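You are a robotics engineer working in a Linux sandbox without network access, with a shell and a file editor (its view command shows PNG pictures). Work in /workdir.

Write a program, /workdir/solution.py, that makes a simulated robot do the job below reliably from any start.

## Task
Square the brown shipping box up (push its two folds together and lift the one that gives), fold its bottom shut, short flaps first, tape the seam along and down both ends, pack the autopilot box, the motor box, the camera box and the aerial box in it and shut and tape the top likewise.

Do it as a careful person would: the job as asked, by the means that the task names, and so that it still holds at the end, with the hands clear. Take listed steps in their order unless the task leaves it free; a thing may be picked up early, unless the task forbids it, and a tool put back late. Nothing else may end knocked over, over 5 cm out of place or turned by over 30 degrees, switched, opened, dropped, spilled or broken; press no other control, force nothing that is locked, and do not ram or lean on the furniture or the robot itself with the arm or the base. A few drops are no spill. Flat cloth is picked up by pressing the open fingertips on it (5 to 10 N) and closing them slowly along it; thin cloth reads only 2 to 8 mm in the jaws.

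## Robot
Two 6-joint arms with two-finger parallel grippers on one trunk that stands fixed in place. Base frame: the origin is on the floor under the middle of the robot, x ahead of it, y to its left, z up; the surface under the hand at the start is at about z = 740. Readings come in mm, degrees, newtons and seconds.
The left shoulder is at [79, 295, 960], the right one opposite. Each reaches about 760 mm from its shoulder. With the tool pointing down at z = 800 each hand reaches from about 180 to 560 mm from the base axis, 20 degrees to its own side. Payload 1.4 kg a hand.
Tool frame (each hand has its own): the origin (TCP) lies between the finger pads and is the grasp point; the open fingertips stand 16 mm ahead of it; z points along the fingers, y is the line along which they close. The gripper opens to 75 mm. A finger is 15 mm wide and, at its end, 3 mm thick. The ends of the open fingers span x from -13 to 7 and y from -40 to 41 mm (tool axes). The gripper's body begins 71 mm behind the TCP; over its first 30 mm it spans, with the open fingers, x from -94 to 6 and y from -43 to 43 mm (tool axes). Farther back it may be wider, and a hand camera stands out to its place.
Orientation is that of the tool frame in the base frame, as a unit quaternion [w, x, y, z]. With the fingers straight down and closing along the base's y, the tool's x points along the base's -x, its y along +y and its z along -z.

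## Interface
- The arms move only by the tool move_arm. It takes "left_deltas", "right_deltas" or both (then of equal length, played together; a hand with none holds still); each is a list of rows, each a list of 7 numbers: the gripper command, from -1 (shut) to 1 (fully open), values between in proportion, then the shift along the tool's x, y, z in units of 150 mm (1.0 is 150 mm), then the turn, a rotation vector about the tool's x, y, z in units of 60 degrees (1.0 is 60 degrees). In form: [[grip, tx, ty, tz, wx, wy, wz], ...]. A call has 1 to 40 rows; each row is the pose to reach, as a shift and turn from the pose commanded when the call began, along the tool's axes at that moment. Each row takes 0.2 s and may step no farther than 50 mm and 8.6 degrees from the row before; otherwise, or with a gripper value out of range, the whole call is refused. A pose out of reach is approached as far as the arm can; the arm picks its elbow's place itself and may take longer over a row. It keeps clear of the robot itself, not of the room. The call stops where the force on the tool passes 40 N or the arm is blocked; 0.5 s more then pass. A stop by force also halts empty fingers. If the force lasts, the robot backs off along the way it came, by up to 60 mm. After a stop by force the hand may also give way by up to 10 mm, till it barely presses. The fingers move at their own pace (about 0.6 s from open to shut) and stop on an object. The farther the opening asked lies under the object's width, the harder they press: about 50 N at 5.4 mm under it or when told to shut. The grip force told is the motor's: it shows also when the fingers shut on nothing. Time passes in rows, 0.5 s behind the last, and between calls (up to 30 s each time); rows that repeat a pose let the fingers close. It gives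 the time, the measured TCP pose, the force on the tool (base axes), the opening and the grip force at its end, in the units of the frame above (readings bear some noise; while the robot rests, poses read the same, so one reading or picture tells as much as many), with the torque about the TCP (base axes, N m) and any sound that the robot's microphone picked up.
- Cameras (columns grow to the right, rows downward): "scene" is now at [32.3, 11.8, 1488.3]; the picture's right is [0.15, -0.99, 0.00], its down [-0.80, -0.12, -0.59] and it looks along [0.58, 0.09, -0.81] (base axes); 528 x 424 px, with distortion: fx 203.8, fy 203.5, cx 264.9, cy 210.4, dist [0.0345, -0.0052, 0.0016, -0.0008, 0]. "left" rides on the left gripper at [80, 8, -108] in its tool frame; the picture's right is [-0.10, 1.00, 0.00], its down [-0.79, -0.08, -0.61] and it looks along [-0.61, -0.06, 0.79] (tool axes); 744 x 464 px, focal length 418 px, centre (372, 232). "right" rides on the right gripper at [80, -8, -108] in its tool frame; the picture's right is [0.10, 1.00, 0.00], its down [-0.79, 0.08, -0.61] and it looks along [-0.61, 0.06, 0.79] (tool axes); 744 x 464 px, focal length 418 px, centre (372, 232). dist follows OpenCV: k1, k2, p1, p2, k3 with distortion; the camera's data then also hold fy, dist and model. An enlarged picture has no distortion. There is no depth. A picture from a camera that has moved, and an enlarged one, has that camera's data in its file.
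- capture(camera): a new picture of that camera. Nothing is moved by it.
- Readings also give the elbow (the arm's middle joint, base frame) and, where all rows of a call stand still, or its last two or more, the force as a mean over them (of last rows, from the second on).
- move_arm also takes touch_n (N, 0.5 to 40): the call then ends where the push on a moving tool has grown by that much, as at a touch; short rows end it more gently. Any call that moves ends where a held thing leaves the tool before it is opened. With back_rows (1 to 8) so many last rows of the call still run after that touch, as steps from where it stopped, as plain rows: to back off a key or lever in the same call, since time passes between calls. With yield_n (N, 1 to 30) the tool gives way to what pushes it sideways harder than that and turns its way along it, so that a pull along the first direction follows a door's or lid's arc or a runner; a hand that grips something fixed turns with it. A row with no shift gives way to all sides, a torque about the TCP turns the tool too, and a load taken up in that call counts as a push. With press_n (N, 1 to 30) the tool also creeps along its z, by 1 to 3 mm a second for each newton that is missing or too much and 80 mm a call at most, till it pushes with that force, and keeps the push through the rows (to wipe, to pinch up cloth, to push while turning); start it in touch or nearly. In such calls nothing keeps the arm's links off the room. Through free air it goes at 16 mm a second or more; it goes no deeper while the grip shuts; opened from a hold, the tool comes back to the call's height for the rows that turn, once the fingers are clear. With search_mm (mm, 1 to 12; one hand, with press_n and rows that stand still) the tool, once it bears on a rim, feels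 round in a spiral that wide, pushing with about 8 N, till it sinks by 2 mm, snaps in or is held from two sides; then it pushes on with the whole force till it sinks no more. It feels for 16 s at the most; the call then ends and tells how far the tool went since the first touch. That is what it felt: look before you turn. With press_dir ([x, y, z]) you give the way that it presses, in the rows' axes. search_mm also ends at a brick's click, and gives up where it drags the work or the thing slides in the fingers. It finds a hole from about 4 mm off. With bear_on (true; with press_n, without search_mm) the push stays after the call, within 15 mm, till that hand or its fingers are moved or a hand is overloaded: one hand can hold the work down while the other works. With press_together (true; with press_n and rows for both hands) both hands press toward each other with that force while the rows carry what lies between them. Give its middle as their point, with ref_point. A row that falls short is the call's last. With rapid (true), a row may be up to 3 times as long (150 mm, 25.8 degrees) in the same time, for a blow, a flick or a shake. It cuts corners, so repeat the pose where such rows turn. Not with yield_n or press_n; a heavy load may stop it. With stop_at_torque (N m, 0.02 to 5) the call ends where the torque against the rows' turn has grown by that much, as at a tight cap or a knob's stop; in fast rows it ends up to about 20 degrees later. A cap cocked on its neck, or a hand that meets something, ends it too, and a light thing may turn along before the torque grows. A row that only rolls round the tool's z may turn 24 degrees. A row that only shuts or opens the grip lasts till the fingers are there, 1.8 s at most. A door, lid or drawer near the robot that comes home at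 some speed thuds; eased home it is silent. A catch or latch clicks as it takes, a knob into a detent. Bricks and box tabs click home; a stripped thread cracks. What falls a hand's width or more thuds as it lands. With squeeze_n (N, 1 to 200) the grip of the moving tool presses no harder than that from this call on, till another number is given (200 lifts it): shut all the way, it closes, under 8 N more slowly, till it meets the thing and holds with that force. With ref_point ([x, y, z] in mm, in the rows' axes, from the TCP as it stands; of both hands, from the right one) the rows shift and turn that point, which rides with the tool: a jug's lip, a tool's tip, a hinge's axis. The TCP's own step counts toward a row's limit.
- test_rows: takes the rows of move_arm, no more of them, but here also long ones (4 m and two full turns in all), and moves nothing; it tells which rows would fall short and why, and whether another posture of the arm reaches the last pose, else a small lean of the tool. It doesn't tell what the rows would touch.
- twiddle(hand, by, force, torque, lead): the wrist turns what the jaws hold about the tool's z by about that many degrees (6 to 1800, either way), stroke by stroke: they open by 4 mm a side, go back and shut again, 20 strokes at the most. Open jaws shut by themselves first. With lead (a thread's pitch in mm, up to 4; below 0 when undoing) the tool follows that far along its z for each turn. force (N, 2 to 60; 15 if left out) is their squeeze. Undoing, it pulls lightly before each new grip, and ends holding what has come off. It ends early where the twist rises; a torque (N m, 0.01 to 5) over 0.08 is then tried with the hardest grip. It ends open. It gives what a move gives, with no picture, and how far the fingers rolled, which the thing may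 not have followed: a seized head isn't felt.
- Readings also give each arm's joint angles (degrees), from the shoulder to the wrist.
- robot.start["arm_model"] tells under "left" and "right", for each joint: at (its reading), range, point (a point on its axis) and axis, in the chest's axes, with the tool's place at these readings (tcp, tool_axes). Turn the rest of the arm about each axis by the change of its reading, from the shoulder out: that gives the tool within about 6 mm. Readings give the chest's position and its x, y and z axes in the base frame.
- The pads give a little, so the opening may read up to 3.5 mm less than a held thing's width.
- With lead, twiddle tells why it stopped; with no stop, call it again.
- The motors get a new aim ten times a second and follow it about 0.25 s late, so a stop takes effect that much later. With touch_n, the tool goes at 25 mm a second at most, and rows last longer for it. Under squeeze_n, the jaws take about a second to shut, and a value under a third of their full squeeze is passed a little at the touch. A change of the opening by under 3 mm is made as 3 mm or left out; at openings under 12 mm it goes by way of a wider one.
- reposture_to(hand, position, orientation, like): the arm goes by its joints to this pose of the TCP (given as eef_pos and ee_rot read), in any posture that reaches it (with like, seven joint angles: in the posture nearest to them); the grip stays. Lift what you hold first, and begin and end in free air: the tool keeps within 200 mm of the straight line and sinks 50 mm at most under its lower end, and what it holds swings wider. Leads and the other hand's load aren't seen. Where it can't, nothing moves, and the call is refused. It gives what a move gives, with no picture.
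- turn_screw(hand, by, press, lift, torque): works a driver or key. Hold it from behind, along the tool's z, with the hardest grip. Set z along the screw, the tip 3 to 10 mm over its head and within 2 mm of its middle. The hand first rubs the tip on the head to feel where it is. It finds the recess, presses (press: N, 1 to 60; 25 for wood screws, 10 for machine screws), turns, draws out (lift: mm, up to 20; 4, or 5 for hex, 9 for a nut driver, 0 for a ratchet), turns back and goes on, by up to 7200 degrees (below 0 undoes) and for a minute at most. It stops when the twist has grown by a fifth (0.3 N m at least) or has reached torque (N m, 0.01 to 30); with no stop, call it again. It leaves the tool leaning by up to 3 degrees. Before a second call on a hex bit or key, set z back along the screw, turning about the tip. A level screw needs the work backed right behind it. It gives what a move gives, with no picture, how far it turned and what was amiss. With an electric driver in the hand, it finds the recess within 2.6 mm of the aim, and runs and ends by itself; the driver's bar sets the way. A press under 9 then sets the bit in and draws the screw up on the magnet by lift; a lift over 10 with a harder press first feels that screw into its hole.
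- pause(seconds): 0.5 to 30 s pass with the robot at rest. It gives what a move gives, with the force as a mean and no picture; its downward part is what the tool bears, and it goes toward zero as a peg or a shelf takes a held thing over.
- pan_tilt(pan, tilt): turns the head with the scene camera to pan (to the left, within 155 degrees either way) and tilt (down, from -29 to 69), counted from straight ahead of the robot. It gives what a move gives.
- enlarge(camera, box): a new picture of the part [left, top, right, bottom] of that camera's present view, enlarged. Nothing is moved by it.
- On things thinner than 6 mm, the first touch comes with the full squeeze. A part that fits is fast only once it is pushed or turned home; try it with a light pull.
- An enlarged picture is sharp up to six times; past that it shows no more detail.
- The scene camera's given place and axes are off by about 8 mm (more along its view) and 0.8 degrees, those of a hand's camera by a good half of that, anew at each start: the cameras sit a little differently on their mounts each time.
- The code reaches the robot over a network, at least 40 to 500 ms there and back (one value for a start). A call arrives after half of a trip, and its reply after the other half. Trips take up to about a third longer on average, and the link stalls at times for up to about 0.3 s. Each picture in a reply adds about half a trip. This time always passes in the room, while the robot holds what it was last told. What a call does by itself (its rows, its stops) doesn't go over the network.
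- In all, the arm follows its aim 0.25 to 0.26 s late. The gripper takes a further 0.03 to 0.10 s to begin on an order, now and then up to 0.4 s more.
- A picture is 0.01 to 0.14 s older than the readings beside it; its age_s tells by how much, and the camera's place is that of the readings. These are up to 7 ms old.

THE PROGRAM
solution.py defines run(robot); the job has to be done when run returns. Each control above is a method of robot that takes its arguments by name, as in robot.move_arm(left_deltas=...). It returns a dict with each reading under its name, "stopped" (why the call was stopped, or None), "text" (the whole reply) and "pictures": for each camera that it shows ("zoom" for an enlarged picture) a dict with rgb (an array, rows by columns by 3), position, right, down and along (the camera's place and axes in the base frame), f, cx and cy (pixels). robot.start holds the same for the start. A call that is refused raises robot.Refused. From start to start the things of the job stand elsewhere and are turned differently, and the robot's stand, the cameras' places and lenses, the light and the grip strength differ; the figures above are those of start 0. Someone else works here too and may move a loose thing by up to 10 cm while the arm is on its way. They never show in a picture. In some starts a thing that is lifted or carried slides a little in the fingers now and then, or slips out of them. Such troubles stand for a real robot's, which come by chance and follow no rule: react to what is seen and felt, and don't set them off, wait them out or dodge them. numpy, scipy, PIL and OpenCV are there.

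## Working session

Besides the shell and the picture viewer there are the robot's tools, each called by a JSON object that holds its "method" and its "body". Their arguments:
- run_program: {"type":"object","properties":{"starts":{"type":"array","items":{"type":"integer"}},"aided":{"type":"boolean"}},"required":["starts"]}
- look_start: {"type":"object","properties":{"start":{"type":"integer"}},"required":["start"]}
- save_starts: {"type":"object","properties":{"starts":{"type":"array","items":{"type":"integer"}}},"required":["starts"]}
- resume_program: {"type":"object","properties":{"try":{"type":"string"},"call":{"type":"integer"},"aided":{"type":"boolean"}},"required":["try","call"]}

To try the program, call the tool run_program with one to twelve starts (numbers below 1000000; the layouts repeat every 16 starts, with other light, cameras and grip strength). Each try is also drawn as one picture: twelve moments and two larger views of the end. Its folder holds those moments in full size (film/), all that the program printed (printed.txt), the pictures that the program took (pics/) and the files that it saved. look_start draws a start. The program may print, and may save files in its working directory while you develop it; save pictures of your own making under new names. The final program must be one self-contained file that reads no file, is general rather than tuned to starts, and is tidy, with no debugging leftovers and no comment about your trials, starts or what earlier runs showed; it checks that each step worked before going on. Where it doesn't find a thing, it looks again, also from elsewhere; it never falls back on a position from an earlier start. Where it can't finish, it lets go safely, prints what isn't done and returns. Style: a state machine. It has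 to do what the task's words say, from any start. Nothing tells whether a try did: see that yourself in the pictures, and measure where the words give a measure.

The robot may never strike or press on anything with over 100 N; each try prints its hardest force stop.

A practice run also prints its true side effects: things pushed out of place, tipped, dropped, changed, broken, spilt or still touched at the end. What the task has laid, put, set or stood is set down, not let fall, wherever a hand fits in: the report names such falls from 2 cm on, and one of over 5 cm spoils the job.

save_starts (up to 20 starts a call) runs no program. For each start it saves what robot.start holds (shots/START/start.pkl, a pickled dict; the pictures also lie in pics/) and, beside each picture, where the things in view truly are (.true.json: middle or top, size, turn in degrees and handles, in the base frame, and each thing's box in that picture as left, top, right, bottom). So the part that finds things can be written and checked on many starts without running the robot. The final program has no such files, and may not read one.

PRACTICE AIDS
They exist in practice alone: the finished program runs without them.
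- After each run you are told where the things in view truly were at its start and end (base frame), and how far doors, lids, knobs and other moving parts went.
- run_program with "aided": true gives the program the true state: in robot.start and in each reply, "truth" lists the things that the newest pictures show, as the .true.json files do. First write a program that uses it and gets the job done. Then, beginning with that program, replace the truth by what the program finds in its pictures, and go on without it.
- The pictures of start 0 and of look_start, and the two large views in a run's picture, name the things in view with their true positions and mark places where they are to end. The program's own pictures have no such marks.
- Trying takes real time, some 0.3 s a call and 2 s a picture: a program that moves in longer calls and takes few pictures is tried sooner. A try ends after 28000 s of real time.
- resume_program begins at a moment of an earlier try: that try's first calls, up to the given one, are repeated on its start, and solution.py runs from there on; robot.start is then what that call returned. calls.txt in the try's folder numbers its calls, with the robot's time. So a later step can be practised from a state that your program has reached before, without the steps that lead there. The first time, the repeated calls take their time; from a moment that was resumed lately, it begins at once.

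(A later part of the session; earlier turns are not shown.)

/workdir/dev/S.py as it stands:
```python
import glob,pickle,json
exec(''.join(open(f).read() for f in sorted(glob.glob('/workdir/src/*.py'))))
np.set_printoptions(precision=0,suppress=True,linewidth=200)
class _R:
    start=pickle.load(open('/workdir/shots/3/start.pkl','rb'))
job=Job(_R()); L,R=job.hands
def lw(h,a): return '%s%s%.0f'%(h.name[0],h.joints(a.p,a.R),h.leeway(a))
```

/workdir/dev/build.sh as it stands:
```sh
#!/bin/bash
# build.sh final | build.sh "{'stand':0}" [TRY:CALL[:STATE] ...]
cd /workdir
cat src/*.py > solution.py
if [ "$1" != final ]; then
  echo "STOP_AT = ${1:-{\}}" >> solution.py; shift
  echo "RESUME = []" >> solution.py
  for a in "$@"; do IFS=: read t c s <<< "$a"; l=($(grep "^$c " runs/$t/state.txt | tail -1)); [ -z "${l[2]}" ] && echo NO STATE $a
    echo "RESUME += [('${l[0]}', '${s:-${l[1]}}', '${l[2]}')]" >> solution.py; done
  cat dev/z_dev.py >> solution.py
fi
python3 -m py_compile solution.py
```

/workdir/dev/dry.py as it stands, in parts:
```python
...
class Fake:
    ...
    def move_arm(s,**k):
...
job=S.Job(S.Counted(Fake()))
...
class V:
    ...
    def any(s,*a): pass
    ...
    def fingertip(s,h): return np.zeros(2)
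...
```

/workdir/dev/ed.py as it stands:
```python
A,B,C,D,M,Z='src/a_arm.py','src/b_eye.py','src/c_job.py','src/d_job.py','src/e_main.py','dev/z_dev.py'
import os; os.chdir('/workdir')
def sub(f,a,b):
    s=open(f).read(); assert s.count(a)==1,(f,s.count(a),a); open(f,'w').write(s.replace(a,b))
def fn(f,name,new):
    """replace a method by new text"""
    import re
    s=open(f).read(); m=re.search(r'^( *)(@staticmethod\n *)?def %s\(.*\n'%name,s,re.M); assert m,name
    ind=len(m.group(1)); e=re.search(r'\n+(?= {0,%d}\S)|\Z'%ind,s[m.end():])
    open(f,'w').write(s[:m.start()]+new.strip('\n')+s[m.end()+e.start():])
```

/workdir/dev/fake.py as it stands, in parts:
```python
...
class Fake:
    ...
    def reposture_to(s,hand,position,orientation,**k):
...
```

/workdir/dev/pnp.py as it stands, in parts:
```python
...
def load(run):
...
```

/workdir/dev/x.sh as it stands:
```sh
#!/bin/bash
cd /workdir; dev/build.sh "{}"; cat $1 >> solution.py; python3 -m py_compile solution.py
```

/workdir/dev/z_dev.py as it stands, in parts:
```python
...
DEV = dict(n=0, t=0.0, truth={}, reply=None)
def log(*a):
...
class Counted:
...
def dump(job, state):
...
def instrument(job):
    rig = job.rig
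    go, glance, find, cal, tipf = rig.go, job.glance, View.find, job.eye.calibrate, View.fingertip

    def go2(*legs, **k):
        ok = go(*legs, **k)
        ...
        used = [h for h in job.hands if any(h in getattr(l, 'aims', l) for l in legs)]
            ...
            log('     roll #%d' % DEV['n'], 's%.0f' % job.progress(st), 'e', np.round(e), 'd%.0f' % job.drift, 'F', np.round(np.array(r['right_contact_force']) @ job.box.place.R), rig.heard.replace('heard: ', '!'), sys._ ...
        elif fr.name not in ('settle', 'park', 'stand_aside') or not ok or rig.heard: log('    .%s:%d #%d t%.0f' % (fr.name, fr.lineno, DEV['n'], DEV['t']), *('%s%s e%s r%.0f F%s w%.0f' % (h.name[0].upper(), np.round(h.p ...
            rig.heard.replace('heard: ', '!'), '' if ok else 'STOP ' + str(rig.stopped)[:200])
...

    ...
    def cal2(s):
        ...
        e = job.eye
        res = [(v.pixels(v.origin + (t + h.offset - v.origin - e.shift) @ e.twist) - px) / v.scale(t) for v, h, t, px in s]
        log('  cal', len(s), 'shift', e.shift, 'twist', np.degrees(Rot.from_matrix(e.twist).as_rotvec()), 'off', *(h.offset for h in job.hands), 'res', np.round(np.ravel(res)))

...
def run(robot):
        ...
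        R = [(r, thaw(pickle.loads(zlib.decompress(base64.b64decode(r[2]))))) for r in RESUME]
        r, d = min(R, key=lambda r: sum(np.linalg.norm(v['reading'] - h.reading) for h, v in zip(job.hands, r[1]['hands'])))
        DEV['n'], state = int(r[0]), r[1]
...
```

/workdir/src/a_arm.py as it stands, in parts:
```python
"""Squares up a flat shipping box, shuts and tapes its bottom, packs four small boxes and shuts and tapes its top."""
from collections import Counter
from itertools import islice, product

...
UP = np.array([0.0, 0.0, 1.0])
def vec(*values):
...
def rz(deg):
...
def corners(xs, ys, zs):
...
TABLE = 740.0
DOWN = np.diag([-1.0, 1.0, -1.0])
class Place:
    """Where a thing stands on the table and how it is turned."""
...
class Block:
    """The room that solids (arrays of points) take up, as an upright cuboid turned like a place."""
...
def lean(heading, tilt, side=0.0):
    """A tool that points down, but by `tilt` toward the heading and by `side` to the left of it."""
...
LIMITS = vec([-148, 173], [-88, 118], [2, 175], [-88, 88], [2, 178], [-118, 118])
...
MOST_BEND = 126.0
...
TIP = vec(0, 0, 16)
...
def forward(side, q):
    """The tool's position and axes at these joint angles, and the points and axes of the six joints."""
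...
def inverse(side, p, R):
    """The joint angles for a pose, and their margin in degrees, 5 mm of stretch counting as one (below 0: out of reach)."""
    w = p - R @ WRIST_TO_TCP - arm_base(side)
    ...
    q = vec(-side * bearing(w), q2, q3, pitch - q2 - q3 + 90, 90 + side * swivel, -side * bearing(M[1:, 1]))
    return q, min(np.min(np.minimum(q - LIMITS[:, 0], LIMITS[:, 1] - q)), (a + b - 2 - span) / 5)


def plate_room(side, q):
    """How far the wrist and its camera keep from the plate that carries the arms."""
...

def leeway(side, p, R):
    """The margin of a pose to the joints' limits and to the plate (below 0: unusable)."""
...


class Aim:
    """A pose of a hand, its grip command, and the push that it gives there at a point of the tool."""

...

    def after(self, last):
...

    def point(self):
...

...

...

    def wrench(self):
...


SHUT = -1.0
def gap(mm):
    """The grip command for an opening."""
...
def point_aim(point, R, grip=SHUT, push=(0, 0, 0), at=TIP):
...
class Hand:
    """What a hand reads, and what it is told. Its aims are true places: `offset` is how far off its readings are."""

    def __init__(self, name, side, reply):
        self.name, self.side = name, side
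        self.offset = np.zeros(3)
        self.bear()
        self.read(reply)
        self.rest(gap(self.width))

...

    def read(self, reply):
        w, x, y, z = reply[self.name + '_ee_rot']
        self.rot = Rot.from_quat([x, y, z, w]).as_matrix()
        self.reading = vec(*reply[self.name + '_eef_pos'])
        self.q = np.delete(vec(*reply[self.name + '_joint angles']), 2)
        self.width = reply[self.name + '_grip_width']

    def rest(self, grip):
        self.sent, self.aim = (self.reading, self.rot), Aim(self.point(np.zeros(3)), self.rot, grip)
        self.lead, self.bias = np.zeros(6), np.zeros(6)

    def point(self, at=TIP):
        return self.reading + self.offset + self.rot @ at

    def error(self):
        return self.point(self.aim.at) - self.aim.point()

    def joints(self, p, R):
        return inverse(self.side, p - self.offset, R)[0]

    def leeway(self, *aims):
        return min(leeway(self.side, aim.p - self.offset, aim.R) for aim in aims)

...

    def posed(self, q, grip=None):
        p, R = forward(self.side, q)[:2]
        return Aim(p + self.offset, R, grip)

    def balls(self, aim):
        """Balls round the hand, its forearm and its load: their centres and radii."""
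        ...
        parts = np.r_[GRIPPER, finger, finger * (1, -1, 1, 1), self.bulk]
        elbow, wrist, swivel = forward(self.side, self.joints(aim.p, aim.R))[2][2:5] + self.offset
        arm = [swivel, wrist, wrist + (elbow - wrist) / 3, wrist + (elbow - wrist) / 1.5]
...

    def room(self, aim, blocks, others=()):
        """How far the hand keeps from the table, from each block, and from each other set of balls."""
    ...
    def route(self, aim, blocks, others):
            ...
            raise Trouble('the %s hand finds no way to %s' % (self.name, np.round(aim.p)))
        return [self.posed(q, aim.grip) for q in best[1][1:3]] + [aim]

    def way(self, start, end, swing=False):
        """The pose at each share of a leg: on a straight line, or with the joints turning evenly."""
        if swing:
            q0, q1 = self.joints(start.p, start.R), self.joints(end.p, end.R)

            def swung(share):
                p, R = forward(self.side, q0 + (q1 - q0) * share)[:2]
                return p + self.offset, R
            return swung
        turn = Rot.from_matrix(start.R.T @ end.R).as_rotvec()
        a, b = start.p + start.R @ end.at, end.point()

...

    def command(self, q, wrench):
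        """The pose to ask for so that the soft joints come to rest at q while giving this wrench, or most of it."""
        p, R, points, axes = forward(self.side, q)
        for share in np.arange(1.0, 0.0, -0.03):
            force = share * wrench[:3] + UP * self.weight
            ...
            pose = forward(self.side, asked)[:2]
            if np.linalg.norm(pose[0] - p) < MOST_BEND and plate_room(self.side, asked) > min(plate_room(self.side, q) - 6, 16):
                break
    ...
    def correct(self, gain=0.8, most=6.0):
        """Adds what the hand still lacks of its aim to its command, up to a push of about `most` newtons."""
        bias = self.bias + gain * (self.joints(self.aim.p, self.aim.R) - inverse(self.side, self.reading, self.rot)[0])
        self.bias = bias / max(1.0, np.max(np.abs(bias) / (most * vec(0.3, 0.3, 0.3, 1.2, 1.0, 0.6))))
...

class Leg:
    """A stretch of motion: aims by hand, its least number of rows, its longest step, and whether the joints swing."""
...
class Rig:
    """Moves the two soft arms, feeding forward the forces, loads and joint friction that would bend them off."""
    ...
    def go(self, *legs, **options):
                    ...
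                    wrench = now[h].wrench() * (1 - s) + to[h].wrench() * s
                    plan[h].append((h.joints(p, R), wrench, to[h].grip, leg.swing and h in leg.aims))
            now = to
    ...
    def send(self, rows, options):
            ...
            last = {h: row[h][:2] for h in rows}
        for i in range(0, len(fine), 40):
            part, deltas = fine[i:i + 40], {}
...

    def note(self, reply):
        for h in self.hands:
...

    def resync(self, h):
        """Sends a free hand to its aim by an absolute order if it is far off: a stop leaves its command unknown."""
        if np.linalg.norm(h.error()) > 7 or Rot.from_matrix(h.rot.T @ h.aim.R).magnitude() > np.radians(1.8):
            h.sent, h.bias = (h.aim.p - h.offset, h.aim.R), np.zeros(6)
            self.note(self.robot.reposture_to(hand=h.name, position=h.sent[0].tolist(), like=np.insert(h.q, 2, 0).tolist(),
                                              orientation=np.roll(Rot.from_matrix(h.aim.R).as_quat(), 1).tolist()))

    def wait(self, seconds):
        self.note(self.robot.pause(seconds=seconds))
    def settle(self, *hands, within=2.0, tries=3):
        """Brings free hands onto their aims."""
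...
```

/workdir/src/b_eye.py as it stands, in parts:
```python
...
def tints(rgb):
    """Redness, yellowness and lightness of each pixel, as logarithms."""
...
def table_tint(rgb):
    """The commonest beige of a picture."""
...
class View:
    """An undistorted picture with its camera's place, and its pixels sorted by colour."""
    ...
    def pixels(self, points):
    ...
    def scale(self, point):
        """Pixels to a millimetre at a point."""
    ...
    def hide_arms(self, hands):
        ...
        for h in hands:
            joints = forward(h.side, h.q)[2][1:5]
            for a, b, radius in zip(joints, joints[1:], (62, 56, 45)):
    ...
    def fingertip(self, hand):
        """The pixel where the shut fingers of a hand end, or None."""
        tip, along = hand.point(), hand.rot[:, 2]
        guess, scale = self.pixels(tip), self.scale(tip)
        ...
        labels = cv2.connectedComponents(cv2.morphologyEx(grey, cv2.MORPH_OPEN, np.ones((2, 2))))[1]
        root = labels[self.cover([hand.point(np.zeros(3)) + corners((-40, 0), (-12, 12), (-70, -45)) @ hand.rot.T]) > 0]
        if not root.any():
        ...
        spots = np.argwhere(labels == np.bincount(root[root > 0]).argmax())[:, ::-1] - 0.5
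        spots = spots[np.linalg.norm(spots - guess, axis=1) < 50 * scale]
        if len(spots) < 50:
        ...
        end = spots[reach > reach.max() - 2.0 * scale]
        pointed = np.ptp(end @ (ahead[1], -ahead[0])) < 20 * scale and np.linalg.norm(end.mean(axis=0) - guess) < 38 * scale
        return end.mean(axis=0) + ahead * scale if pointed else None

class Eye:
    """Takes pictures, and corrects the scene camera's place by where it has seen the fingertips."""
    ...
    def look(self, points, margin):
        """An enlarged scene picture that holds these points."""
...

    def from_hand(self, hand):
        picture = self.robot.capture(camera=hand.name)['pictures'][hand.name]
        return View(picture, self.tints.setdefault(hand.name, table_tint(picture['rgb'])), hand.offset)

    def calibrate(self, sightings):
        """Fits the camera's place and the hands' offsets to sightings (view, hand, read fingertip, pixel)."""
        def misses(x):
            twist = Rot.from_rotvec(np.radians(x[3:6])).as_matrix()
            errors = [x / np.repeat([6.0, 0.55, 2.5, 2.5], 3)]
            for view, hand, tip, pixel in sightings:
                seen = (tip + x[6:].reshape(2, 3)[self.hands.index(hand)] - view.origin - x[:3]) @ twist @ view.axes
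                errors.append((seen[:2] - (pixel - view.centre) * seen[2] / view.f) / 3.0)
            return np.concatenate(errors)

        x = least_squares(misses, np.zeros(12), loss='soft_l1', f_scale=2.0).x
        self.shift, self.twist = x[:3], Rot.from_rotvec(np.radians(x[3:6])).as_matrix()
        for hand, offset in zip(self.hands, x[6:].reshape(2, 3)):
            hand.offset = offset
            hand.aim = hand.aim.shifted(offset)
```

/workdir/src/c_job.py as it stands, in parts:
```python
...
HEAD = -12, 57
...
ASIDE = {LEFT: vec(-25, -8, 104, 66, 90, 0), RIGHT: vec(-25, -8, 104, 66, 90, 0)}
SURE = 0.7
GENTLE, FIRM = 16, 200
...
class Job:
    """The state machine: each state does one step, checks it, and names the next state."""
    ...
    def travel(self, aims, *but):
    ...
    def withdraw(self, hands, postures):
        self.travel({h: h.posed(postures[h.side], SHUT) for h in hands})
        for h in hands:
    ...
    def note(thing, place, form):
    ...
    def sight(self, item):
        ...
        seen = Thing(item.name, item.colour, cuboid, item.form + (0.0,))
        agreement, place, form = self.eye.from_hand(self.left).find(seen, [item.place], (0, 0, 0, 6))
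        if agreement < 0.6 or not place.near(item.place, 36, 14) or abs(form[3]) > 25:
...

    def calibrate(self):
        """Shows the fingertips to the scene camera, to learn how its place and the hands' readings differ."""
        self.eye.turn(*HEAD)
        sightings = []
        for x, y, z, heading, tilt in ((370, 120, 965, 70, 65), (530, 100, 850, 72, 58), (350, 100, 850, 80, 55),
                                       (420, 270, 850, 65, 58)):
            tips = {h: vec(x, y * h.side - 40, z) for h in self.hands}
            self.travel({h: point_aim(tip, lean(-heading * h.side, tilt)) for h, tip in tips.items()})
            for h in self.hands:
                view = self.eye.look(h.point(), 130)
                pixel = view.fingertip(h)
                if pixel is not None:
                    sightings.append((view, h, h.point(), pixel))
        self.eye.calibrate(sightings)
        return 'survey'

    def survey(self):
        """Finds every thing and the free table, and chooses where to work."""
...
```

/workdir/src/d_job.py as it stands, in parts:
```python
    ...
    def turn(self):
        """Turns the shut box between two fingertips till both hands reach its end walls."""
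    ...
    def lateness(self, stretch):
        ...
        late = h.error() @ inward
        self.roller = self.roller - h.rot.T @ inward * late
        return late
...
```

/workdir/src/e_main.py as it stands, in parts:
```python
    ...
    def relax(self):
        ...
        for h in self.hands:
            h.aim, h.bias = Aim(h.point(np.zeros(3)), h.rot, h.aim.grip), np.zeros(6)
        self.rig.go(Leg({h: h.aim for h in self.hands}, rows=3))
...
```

```bash
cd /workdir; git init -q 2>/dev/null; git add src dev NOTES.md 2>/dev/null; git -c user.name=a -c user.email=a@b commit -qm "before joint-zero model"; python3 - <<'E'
exec(open('/workdir/dev/ed.py').read())
sub(A,'from collections import Counter\n','import re\nfrom collections import Counter\n')
sub(A,'''    """The joint angles for a pose, and their margin in degrees, 5 mm of stretch counting as one (below 0: out of reach)."""''',
 '''    """The joint angles for a pose, and how much farther the arm could stretch."""''')
sub(A,"    return q, min(np.min(np.minimum(q - LIMITS[:, 0], LIMITS[:, 1] - q)), (a + b - 2 - span) / 5)","    return q, a + b - 2 - span")
s=open(A).read(); i=s.index('def leeway(side, p, R):'); j=s.index('class Aim:'); open(A,'w').write(s[:i]+s[j:])
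sub(A,'''    """What a hand reads, and what it is told. Its aims are true places: `offset` is how far off its readings are."""''',
 '''    """What a hand reads and is told. Its aims are true poses: its joints read off by `zero`, its place by `offset`."""''')
sub(A,"        self.offset = np.zeros(3)\n","        self.zero, self.offset = np.zeros(6), np.zeros(3)\n")
fn(A,'read','''
    def read(self, reply):
        w, x, y, z = reply[self.name + '_ee_rot']
        self.reading = vec(*reply[self.name + '_eef_pos']), Rot.from_quat([x, y, z, w]).as_matrix()
        self.q = np.delete(vec(*reply[self.name + '_joint angles']), 2)
        self.width = reply[self.name + '_grip_width']
        self.p, self.R = self.pose(self.q)

    def adjust(self, zero, offset):
        q = self.joints(self.aim.p, self.aim.R)
        self.zero, self.offset = zero, offset
        (self.p, self.R), self.aim = self.pose(self.q), self.posed(q, self.aim.grip)

    def pose(self, q):
        p, R = forward(self.side, q + self.zero)[:2]
        return p + self.offset, R
''')
fn(A,'rest','''
    def rest(self, grip, sent):
        """Makes the hand aim where it is, given the pose that it was last sent to."""
        self.sent, self.aim = sent, Aim(self.p, self.R, grip)
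        self.lead, self.bias = np.zeros(6), np.zeros(6)
''')
sub(A,"        self.rest(gap(self.width))","        self.rest(gap(self.width), self.reading)")
sub(A,"        return self.reading + self.offset + self.rot @ at","        return self.p + self.R @ at")
sub(A,"        return inverse(self.side, p - self.offset, R)[0]","        return inverse(self.side, p - self.offset, R)[0] - self.zero")
sub(A,'''        return min(leeway(self.side, aim.p - self.offset, aim.R) for aim in aims)''',
'''        """The least margin of these aims to the joints' limits, to full stretch and to the plate (below 0: unusable)."""
        margins = []
        for aim in aims:
            q, stretch = inverse(self.side, aim.p - self.offset, aim.R)
            q = q - self.zero
            margins += [*q - LIMITS[:, 0], *LIMITS[:, 1] - q, stretch / 5, plate_room(self.side, q)]
        return min(margins)''')
fn(A,'posed','''
    def posed(self, q, grip=None):
        return Aim(*self.pose(q), grip)
''')
sub(A,"forward(self.side, self.joints(aim.p, aim.R))[2][2:5] + self.offset","forward(self.side, self.joints(aim.p, aim.R) + self.zero)[2][2:5] + self.offset")
sub(A,'''            q0, q1 = self.joints(start.p, start.R), self.joints(end.p, end.R)

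            def swung(share):
                p, R = forward(self.side, q0 + (q1 - q0) * share)[:2]
                return p + self.offset, R
            return swung
''','''            q0, q1 = self.joints(start.p, start.R), self.joints(end.p, end.R)
            return lambda share: self.pose(q0 + (q1 - q0) * share)
''')
sub(A,"        p, R, points, axes = forward(self.side, q)\n        for share","        p, R, points, axes = forward(self.side, q + self.zero)\n        unbent, room = forward(self.side, q)[0], min(plate_room(self.side, q) - 6, 16)\n        for share")
sub(A,"if np.linalg.norm(pose[0] - p) < MOST_BEND and plate_room(self.side, asked) > min(plate_room(self.side, q) - 6, 16):","if np.linalg.norm(pose[0] - unbent) < MOST_BEND and plate_room(self.side, asked) > room:")
sub(A,"- inverse(self.side, self.reading, self.rot)[0])","- self.q)")
sub(A,"                    plan[h].append((h.joints(p, R), wrench, to[h].grip, leg.swing and h in leg.aims))",
"""                    grip = now[h].grip if leg.swing and s < 0.5 else to[h].grip
                    plan[h].append((h.joints(p, R), wrench, grip, leg.swing and h in leg.aims))""")
sub(A,"        return [self.posed(q, aim.grip) for q in best[1][1:3]] + [aim]","        return [self.posed(best[1][1]), self.posed(best[1][2], aim.grip), aim]")
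s=open(A).read(); i=s.index('        for i in range(0, len(fine), 40):'); j=s.index('    def note(self, reply):')
open(A,'w').write(s[:i]+'''        while fine:
            part, deltas = fine[:40], {}
            for h in rows:
                p0, R0 = h.sent
                deltas[h.name + '_deltas'] = [
                    np.r_[grip, R0.T @ (p - p0) / 150, np.degrees(Rot.from_matrix(R0.T @ R).as_rotvec()) / 60].tolist()
                    for p, R, grip in (row[h] for row in part)]
            reply = self.note(self.robot.move_arm(**deltas, **options))
            short = {hand: (int(row), float(mm)) for hand, row, mm in FELL_SHORT.findall(reply['text'])}
            count = min([len(part)] + [row for row, _ in short.values()])
            for h in rows:
                (p, R, grip), before = part[count - 1][h], part[count - 2][h][0] if count > 1 else h.sent[0]
                lacking = short.get(h.name, (0, 0.0))[1]
                h.sent = p + (before - p) * lacking / max(np.linalg.norm(before - p), lacking, 1e-6), R
                if reply['stopped']:
                    h.rest(part[0][h][2], h.reading)
                elif any(mm > 8 for _, mm in short.values()):
                    h.rest(grip, h.sent)
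                    self.stopped = 'it would meet the robot'
            if self.stopped:
                return False
            fine = fine[count:]
        return True

'''+s[j:])
sub(A,"class Leg:","FELL_SHORT = re.compile(r'(left|right) hand out of reach.*?row (\\d+).*?short by ([\\d.]+) mm')\n\n\nclass Leg:")
fn(A,'resync','''
    def resync(self, h):
        """Sends a free hand to its aim by an absolute order if it is far off: a stop leaves its command unknown."""
        if np.linalg.norm(h.error()) > 7 or Rot.from_matrix(h.R.T @ h.aim.R).magnitude() > np.radians(1.8):
            h.sent, h.bias = forward(h.side, h.joints(h.aim.p, h.aim.R))[:2], np.zeros(6)
            self.note(self.robot.reposture_to(hand=h.name, position=h.sent[0].tolist(), like=np.insert(h.q, 2, 0).tolist(),
                                              orientation=np.roll(Rot.from_matrix(h.sent[1]).as_quat(), 1).tolist()))
''')
sub(B,"joints = forward(h.side, h.q)[2][1:5]","joints = forward(h.side, h.q + h.zero)[2][1:5] + h.offset")
sub(B,"tip, along = hand.point(), hand.rot[:, 2]","tip, along = hand.point(), hand.R[:, 2]")
sub(B,"hand.point(np.zeros(3)) + corners((-40, 0), (-12, 12), (-70, -45)) @ hand.rot.T","hand.p + corners((-40, 0), (-12, 12), (-70, -45)) @ hand.R.T")
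sub(B,"< 50 * scale]","< 62 * scale]"); sub(B,"< 38 * scale","< 48 * scale")
fn(B,'from_hand','''
    def from_hand(self, hand):
        picture = self.robot.capture(camera=hand.name)['pictures'][hand.name]
        twist, lens = hand.R @ hand.reading[1].T, vec(*picture['position'])
        tint = self.tints.setdefault(hand.name, table_tint(picture['rgb']))
        return View(picture, tint, hand.p + twist @ (lens - hand.reading[0]) - lens, twist)
''')
fn(B,'calibrate','''
    def calibrate(self, sightings):
        """Fits the errors of the camera's place and of the arms' joints to sightings (view, hand, joint angles, pixel).

        An arm's readings are taken to be nearly right where its tool points down, straight ahead of the shoulder."""
        def arm(x, hand):
            zero, rest = np.split(x[6:].reshape(2, 9)[self.hands.index(hand)], [6])
            ahead = vec(400, 300 * hand.side, 800)
            return zero, rest + ahead - forward(hand.side, inverse(hand.side, ahead, DOWN)[0] + zero)[0]

        def misses(x):
            twist, arms = Rot.from_rotvec(np.radians(x[3:6])).as_matrix(), {h: arm(x, h) for h in self.hands}
            errors = []
            for view, hand, q, pixel in sightings:
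                p, R = forward(hand.side, q + arms[hand][0])[:2]
                seen = (p + R @ TIP + arms[hand][1] - view.origin - x[:3]) @ twist @ view.axes
                errors.append((seen[:2] - (pixel - view.centre) * seen[2] / view.f) / 1.8)
            return np.r_[np.ravel([e / (1 + e @ e / 4) ** 0.3 for e in errors]), x / USUAL_ERRORS]

        x = least_squares(misses, np.zeros(24)).x
        self.shift, self.twist = x[:3], Rot.from_rotvec(np.radians(x[3:6])).as_matrix()
        for hand in self.hands:
            hand.adjust(*arm(x, hand))
''')
sub(B,"class Eye:","USUAL_ERRORS = np.r_[5, 5, 6, 0.5, 0.5, 0.5, [0.6, 0.7, 0.7, 3, 2.3, 1.8, 2, 3, 2] * 2]\n\n\nclass Eye:")
sub(D,"h.rot.T @ inward","h.R.T @ inward")
sub(M,"Aim(h.point(np.zeros(3)), h.rot, h.aim.grip)","Aim(h.p, h.R, h.aim.grip)")
sub(C,"h.posed(postures[h.side], SHUT)","h.posed(postures[h.side])")
fn(C,'calibrate','''
    def calibrate(self):
        """Shows the fingertips to the scene camera, to learn the errors of its place and of the arms' joints."""
        self.eye.turn(*HEAD)
        sightings, low = [], Block(Place(0, 0, 0), [corners((150, 900), (-900, 900), (TABLE, TABLE + 62))])
        for x, y, z, heading, tilt, roll in SHOWN:
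            self.rig.travel({h: point_aim(vec(x, y * h.side - 40, z), lean(heading * h.side, tilt) @ rz(roll * h.side))
                             for h in self.hands}, [low])
            for h in self.hands:
                view = self.eye.look(h.point(), 130)
                pixel = view.fingertip(h)
                if pixel is not None:
                    sightings.append((view, h, h.q, pixel))
        self.eye.calibrate(sightings)
        return 'survey'
''')
sub(C,"SURE = 0.7","""# Where the fingertips are shown to the scene camera (x, y, z), and how (heading, tilt, roll).
SHOWN = ((340, 90, 970, 0, 88, 0), (410, 190, 970, -60, 88, 0), (410, 90, 910, -90, 25, 0), (480, 90, 840, -90, 50, 0), (340, 90, 840, -90, 50, 0),
         (340, 300, 840, -90, 25, 0), (540, 300, 840, -60, 25, 0), (410, 90, 970, -90, 25, -90), (540, 90, 840, -60, 50, -90), (540, 90, 840, -30, 70, -90),
         (340, 300, 840, -30, 50, -90), (340, 300, 840, -60, 70, -90))
SURE = 0.7""")
sub(Z,"Rot.from_matrix(h.rot.T @ h.aim.R)","Rot.from_matrix(h.R.T @ h.aim.R)")
sub(Z,"""        res = [(v.pixels(v.origin + (t + h.offset - v.origin - e.shift) @ e.twist) - px) / v.scale(t) for v, h, t, px in s]
""","""        tips = [h.posed(q).point() for v, h, q, px in s]
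        res = [(v.pixels(v.origin + (t - v.origin - e.shift) @ e.twist) - px) / v.scale(t) for (v, h, q, px), t in zip(s, tips)]
        pickle.dump([(dict(origin=v.origin, axes=v.axes, f=v.f, centre=v.centre), h.side, q, px) for v, h, q, px in s], open('cal.pkl', 'wb'))
""")
sub(Z,"'off', *(h.offset for h in job.hands)","'zero', *(h.zero for h in job.hands), 'off', *(h.offset for h in job.hands)")
sub(Z,"np.linalg.norm(v['reading'] - h.reading)","np.linalg.norm(v['reading'][0] - h.reading[0])")
E
grep -n "\.rot\b\|\.reading\|leeway(side\|inverse(" src/*.py dev/z_dev.py dev/dry.py; cat dev/dry.py
```

```text
src/a_arm.py:145:def inverse(side, p, R):
src/a_arm.py:212:        self.rest(gap(self.width), self.reading)
src/a_arm.py:220:        self.reading = vec(*reply[self.name + '_eef_pos']), Rot.from_quat([x, y, z, w]).as_matrix()
src/a_arm.py:246:        return inverse(self.side, p - self.offset, R)[0] - self.zero
src/a_arm.py:252:            q, stretch = inverse(self.side, aim.p - self.offset, aim.R)
src/a_arm.py:434:                    h.rest(part[0][h][2], h.reading)
src/b_eye.py:243:        twist, lens = hand.R @ hand.reading[1].T, vec(*picture['position'])
src/b_eye.py:245:        return View(picture, tint, hand.p + twist @ (lens - hand.reading[0]) - lens, twist)
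src/b_eye.py:254:            return zero, rest + ahead - forward(hand.side, inverse(hand.side, ahead, DOWN)[0] + zero)[0]
dev/z_dev.py:160:        r, d = min(R, key=lambda r: sum(np.linalg.norm(v['reading'][0] - h.reading[0]) for h, v in zip(job.hands, r[1]['hands'])))
dev/dry.py:70:    d=np.linalg.norm(p-S.forward(h.side,q)[0]); dq=S.inverse(h.side,p,R)[0]-q
"""dry run of solution.py (dev build) with stub perception: dry.py LAYOUT [STATE]"""
import sys, pickle, os, json, glob, time, numpy as np
sys.path.insert(0,'/workdir'); n=int(sys.argv[1]); os.makedirs(f'/tmp/dry{n}',exist_ok=True); os.chdir(f'/tmp/dry{n}')
import solution as S
from scipy.spatial.transform import Rotation as Rot
EDGE=[(315,525),(215,325),(185,340),(250,485),(235,485),(220,490),(175,350),(325,490),(265,525),(265,325),(225,485),(250,390),(175,525),(310,485),(280,380),(300,485)][n]
T={}
for f in glob.glob(f'/workdir/shots/{n}/pics/*.true.json'): T.update({t['name']:t for t in json.load(open(f))['things']})
if os.path.exists('/workdir/dev/extra.json'): X=json.load(open('/workdir/dev/extra.json')).get(str(n),{})
else: X={}
class Fake:
    class Refused(Exception): pass
    def __init__(s):
        s.start=pickle.load(open(f'/workdir/shots/{n}/start.pkl','rb')); s.r=dict(s.start); s.r.update(stopped=None,text='',clock=0); s.r.pop('truth',0); s.cmd={h:(np.array(s.r[h+'_eef_pos']),Rot.from_quat(np.roll(s.r[h+'_ee_rot'],-1)).as_matrix()) for h in ('left','right')}
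    def move_arm(s,**k):
        for h in job.hands:
            if h.name+'_deltas' in k:
                rows=k[h.name+'_deltas']; assert len(rows)<=40
                p,R=h.aim.p,h.aim.R
                s.r[h.name+'_eef_pos']=list(p); s.r[h.name+'_ee_rot']=list(np.roll(Rot.from_matrix(R).as_quat(),1)); s.r[h.name+'_joint angles']=list(np.insert(h.joints(p,R),2,0))
                s.r[h.name+'_grip_width']=max(37.5*(1+rows[-1][0]),s.thick())
        s.r['clock']+=.2*len(rows)+.7; s.r['text']='heard: rip' if HEAR[0] else ''
        return dict(s.r)
    def thick(s):
        f=sys._getframe()
        while f:
            if f.f_code.co_name in ('pick',) : return f.f_locals['grasp'].width
            if f.f_code.co_name in ('take_gun',) : return 22
            if f.f_code.co_name in ('stand','slide','long_flaps') : return 2.5
            f=f.f_back
        return job.held.form[1] if job.held and job.held.form else 22 if job.held else 0
    def pause(s,seconds): s.r['clock']+=seconds; return dict(s.r)
    def __getattr__(s,n): return lambda **k: dict(s.r)
HEAR=[True]
job=S.Job(S.Counted(Fake()))
def true(th):
    k={'shipping box':'brown shipping box','tape gun':'red tape gun'}.get(th.name,th.name+' box')
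    if k in X: return S.Place(*X[k])
    if k in T: return S.Place(*T[k]['centre'][:2],T[k]['yaw'])
    return S.Place(*{'brown shipping box':(420,-313 if n==1 else -130,0),'red tape gun':(500,-600 if n in (2,11,14) else -470,0)}[k])
class V:
    light=np.zeros((5,5))
    def sample(s,im,grid): return (grid[...,0]>EDGE[0])&(grid[...,1]<EDGE[1])&(grid[...,1]>EDGE[1]-1200)&~((grid[...,0]>(565 if n==6 else 700))&(grid[...,1]<-20))
    def any(s,*a): pass
    def hide(s,*a): pass
    def blobs(s,*a): return []
    def find(s,th,*a):
        if th.shape is S.carton: th.place=S.Place(455,-25,-90)
        return (th.shape is S.carton,)
    def cover(s,*a): return np.zeros((5,5),np.uint8)
    def fingertip(s,h): return np.zeros(2)
def glance(th,loose=()):
    th.place=th.place or true(th)
    return True
job.sight=lambda th: (S.DEV.update(fit=(1,th.place,(0,0,0,0))), (th.place,0))[1]; job.sight_held=lambda *a: (np.zeros(3),0.)
def recognise(*o):
    job.stand_aside(); st=sys._getframe(1).f_code.co_name
    if st=='check_square': return
    pl=job.box.place; job.box=S.Thing('shipping box','brown',*o[0]); job.box.place=S.Place(455,-25,-90) if st=='check_stand' else pl
job.recognise=recognise
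job.glance=glance; job.search=lambda th,*a: glance(th); job.tell_ends=lambda: None
job.eye.look=lambda *a: V(); job.eye.turn=lambda *a: None
S.instrument(job); S.snap=lambda *a: None; job.eye.calibrate=lambda s: None
job.tape_seen=lambda: 0. if sys._getframe(1).f_code.co_name=='check_over' else 1.
DEF={}
_cmd=S.Hand.command
def cmd2(h,q,w):
    p,R=_cmd(h,q,w); f=sys._getframe()
    while f.f_code.co_name not in S.STATES: f=f.f_back
    d=np.linalg.norm(p-S.forward(h.side,q)[0]); dq=S.inverse(h.side,p,R)[0]-q
    k=(f.f_code.co_name,job.end,h.name); DEF[k]=max(DEF.get(k,(0,)),(round(d),round(float(np.linalg.norm(w[:3]))),np.round(dq).astype(int).tolist())); return p,R
S.Hand.command=cmd2
t=time.time(); job.run(); 
if len(sys.argv)>2: print(*[(k,v) for k,v in DEF.items() if v[0]>75],sep='\n')
L=open('log.txt').read().splitlines()
print(n,'cpu %.0f'%(time.time()-t),'t %.0f'%S.DEV['t'],'calls',S.DEV['n'],' '.join(l.split()[1] if l.split()[1]!='stop' else '|' for l in L if l.startswith('=='))[17:].replace('short_flaps','sh').replace('long_flaps','lo').replace('check_square','cs'),*[l for l in L if l.startswith('!!')][:1])bash: git: command not found
```

```bash
cd /workdir; mkdir -p bak; cp -r src bak/src_2115; cat > dev/x2.py <<'E'

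def run(robot):
    job = Job(Counted(robot)); rig = job.rig; L, R = job.hands; robot = rig.robot
    instrument(job); job.calibrate(); job.survey()
    C = np.array([t.place.p for t in job.loose]); spot = vec(400, 265, TABLE)
    if np.min(np.linalg.norm(C - spot, axis=1)) < 120: return
    go = lambda *a: Rig.go(rig, *a)
    k = int(job.loose[0].place.x) % 2
    for tilt, roll, step in (((42, -90, 1), (20, 0, 2), (52, -90, 3)), ((42, 0, 1), (42, -90, 4), (30, -90, 2)))[k]:
      try:
        tool = lean(-8, tilt) @ rz(roll)
        pin = lambda z, f=0: {L: point_aim(spot + UP * z, tool, SHUT, -UP * f)}
        job.travel(pin(60)); rig.resync(L); rig.do(pin(14)); rig.settle(L); rig.do(Leg(pin(-6, 1), step=3)); level = L.point()[2] - TABLE
        for f in range(4, 26, step):
            sent = L.command(L.joints(pin(level)[L].p, tool), pin(level, f)[L].wrench())
            ok = go(pin(level, f))
            if not ok: log('STOP', f, rig.stopped[:70], 'd%.0f' % np.linalg.norm(sent[0] - before), inverse(1, *sent)[0] - qb); break
            before, qb = L.reading[0], L.q
            if f > 8: log(tilt, roll, f, 'd%.0f' % np.linalg.norm(L.sent[0] - L.reading[0]), inverse(1, *L.sent)[0] - L.q, np.round(DEV['reply']['left_contact_force']))
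        go(Leg(pin(level + 5), rows=4), pin(60))
      except Trouble as e: log(e)
E
dev/x.sh dev/x2.py; python3 - <<'E'
exec(open('/workdir/dev/S.py').read())
import time
for n in range(16):
    _R.start=pickle.load(open(f'/workdir/shots/{n}/start.pkl','rb')); job=Job(_R()); low=Block(Place(0, 0, 0), [corners((150, 900), (-900, 900), (TABLE, TABLE + 62))])
    def do(*legs):
        global m
        for leg in legs:
            leg=leg if isinstance(leg,Leg) else Leg(leg)
            W={h:h.way(h.aim,a.after(h.aim),True) for h,a in leg.aims.items()}
            for s in np.linspace(0,1,10):
                A={h:Aim(*w(s),-1) for h,w in W.items()}; l,r=job.hands
                m=np.minimum(m,[min(h.room(a,[low])[1] for h,a in A.items()),l.room(A[l],[],[r.balls(A[r])])[1],600-max(np.max(h.balls(a)[0][:,0]+h.balls(a)[1]) for h,a in A.items())])
            for h,a in leg.aims.items(): h.aim=a.after(h.aim)
    job.rig.do=do; out=[]
    for x, y, z, heading, tilt, roll in SHOWN[:12 if n==0 else 1]:
        m=np.ones(3)*999
        job.rig.travel({h: point_aim(vec(x, y * h.side - 40, z), lean(heading * h.side, tilt) @ rz(roll * h.side)) for h in job.hands}, [low]); out.append(m)
    print(n,*out)
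E
```

```text
0 [ 63.  34. 139.] [ 61.  84. 156.] [ 63.  99. 111.] [27. 99. 72.] [ 27. 164.  72.] [ 27. 173. 198.] [ 39. 517.  16.] [ 39. 165.  16.] [ 34. 150.  17.] [27. 97. 17.] [ 27. 100.  57.] [ 27. 498. 227.]
1 [ 63.  84. 149.]
2 [ 63.  30. 190.]
3 [ 63.  41. 144.]
4 [ 63.  54. 161.]
5 [63. 72. 86.]
6 [ 63.  41. 140.]
7 [ 63.  81. 131.]
8 [ 63.  38. 171.]
9 [ 63.  84. 135.]
10 [63. 73. 86.]
11 [63. 71. 84.]
12 [ 63.  37. 171.]
13 [ 63.  73. 127.]
14 [ 63.  82. 137.]
15 [ 63.  20. 148.]
```

```bash
cd /workdir; python3 - <<'E'
exec(open('/workdir/dev/ed.py').read())
s=open(C).read(); i=s.index('SHOWN = '); j=s.index('SURE = ')
open(C,'w').write(s[:i]+'''SHOWN = ((340, 300, 840, -90, 25, 0), (540, 300, 840, -60, 25, 0), (480, 90, 840, -90, 50, 0), (340, 90, 840, -90, 50, 0), (410, 90, 910, -90, 25, 0),
         (410, 190, 970, -60, 88, 0), (340, 90, 970, 0, 88, 0), (410, 90, 970, -90, 25, -90), (540, 90, 840, -60, 50, -90), (540, 90, 840, -30, 70, -90),
         (340, 300, 840, -30, 50, -90), (340, 300, 840, -60, 70, -90))
'''+s[j:])
E
dev/x.sh dev/x2.py
```

```text
(no output)
```

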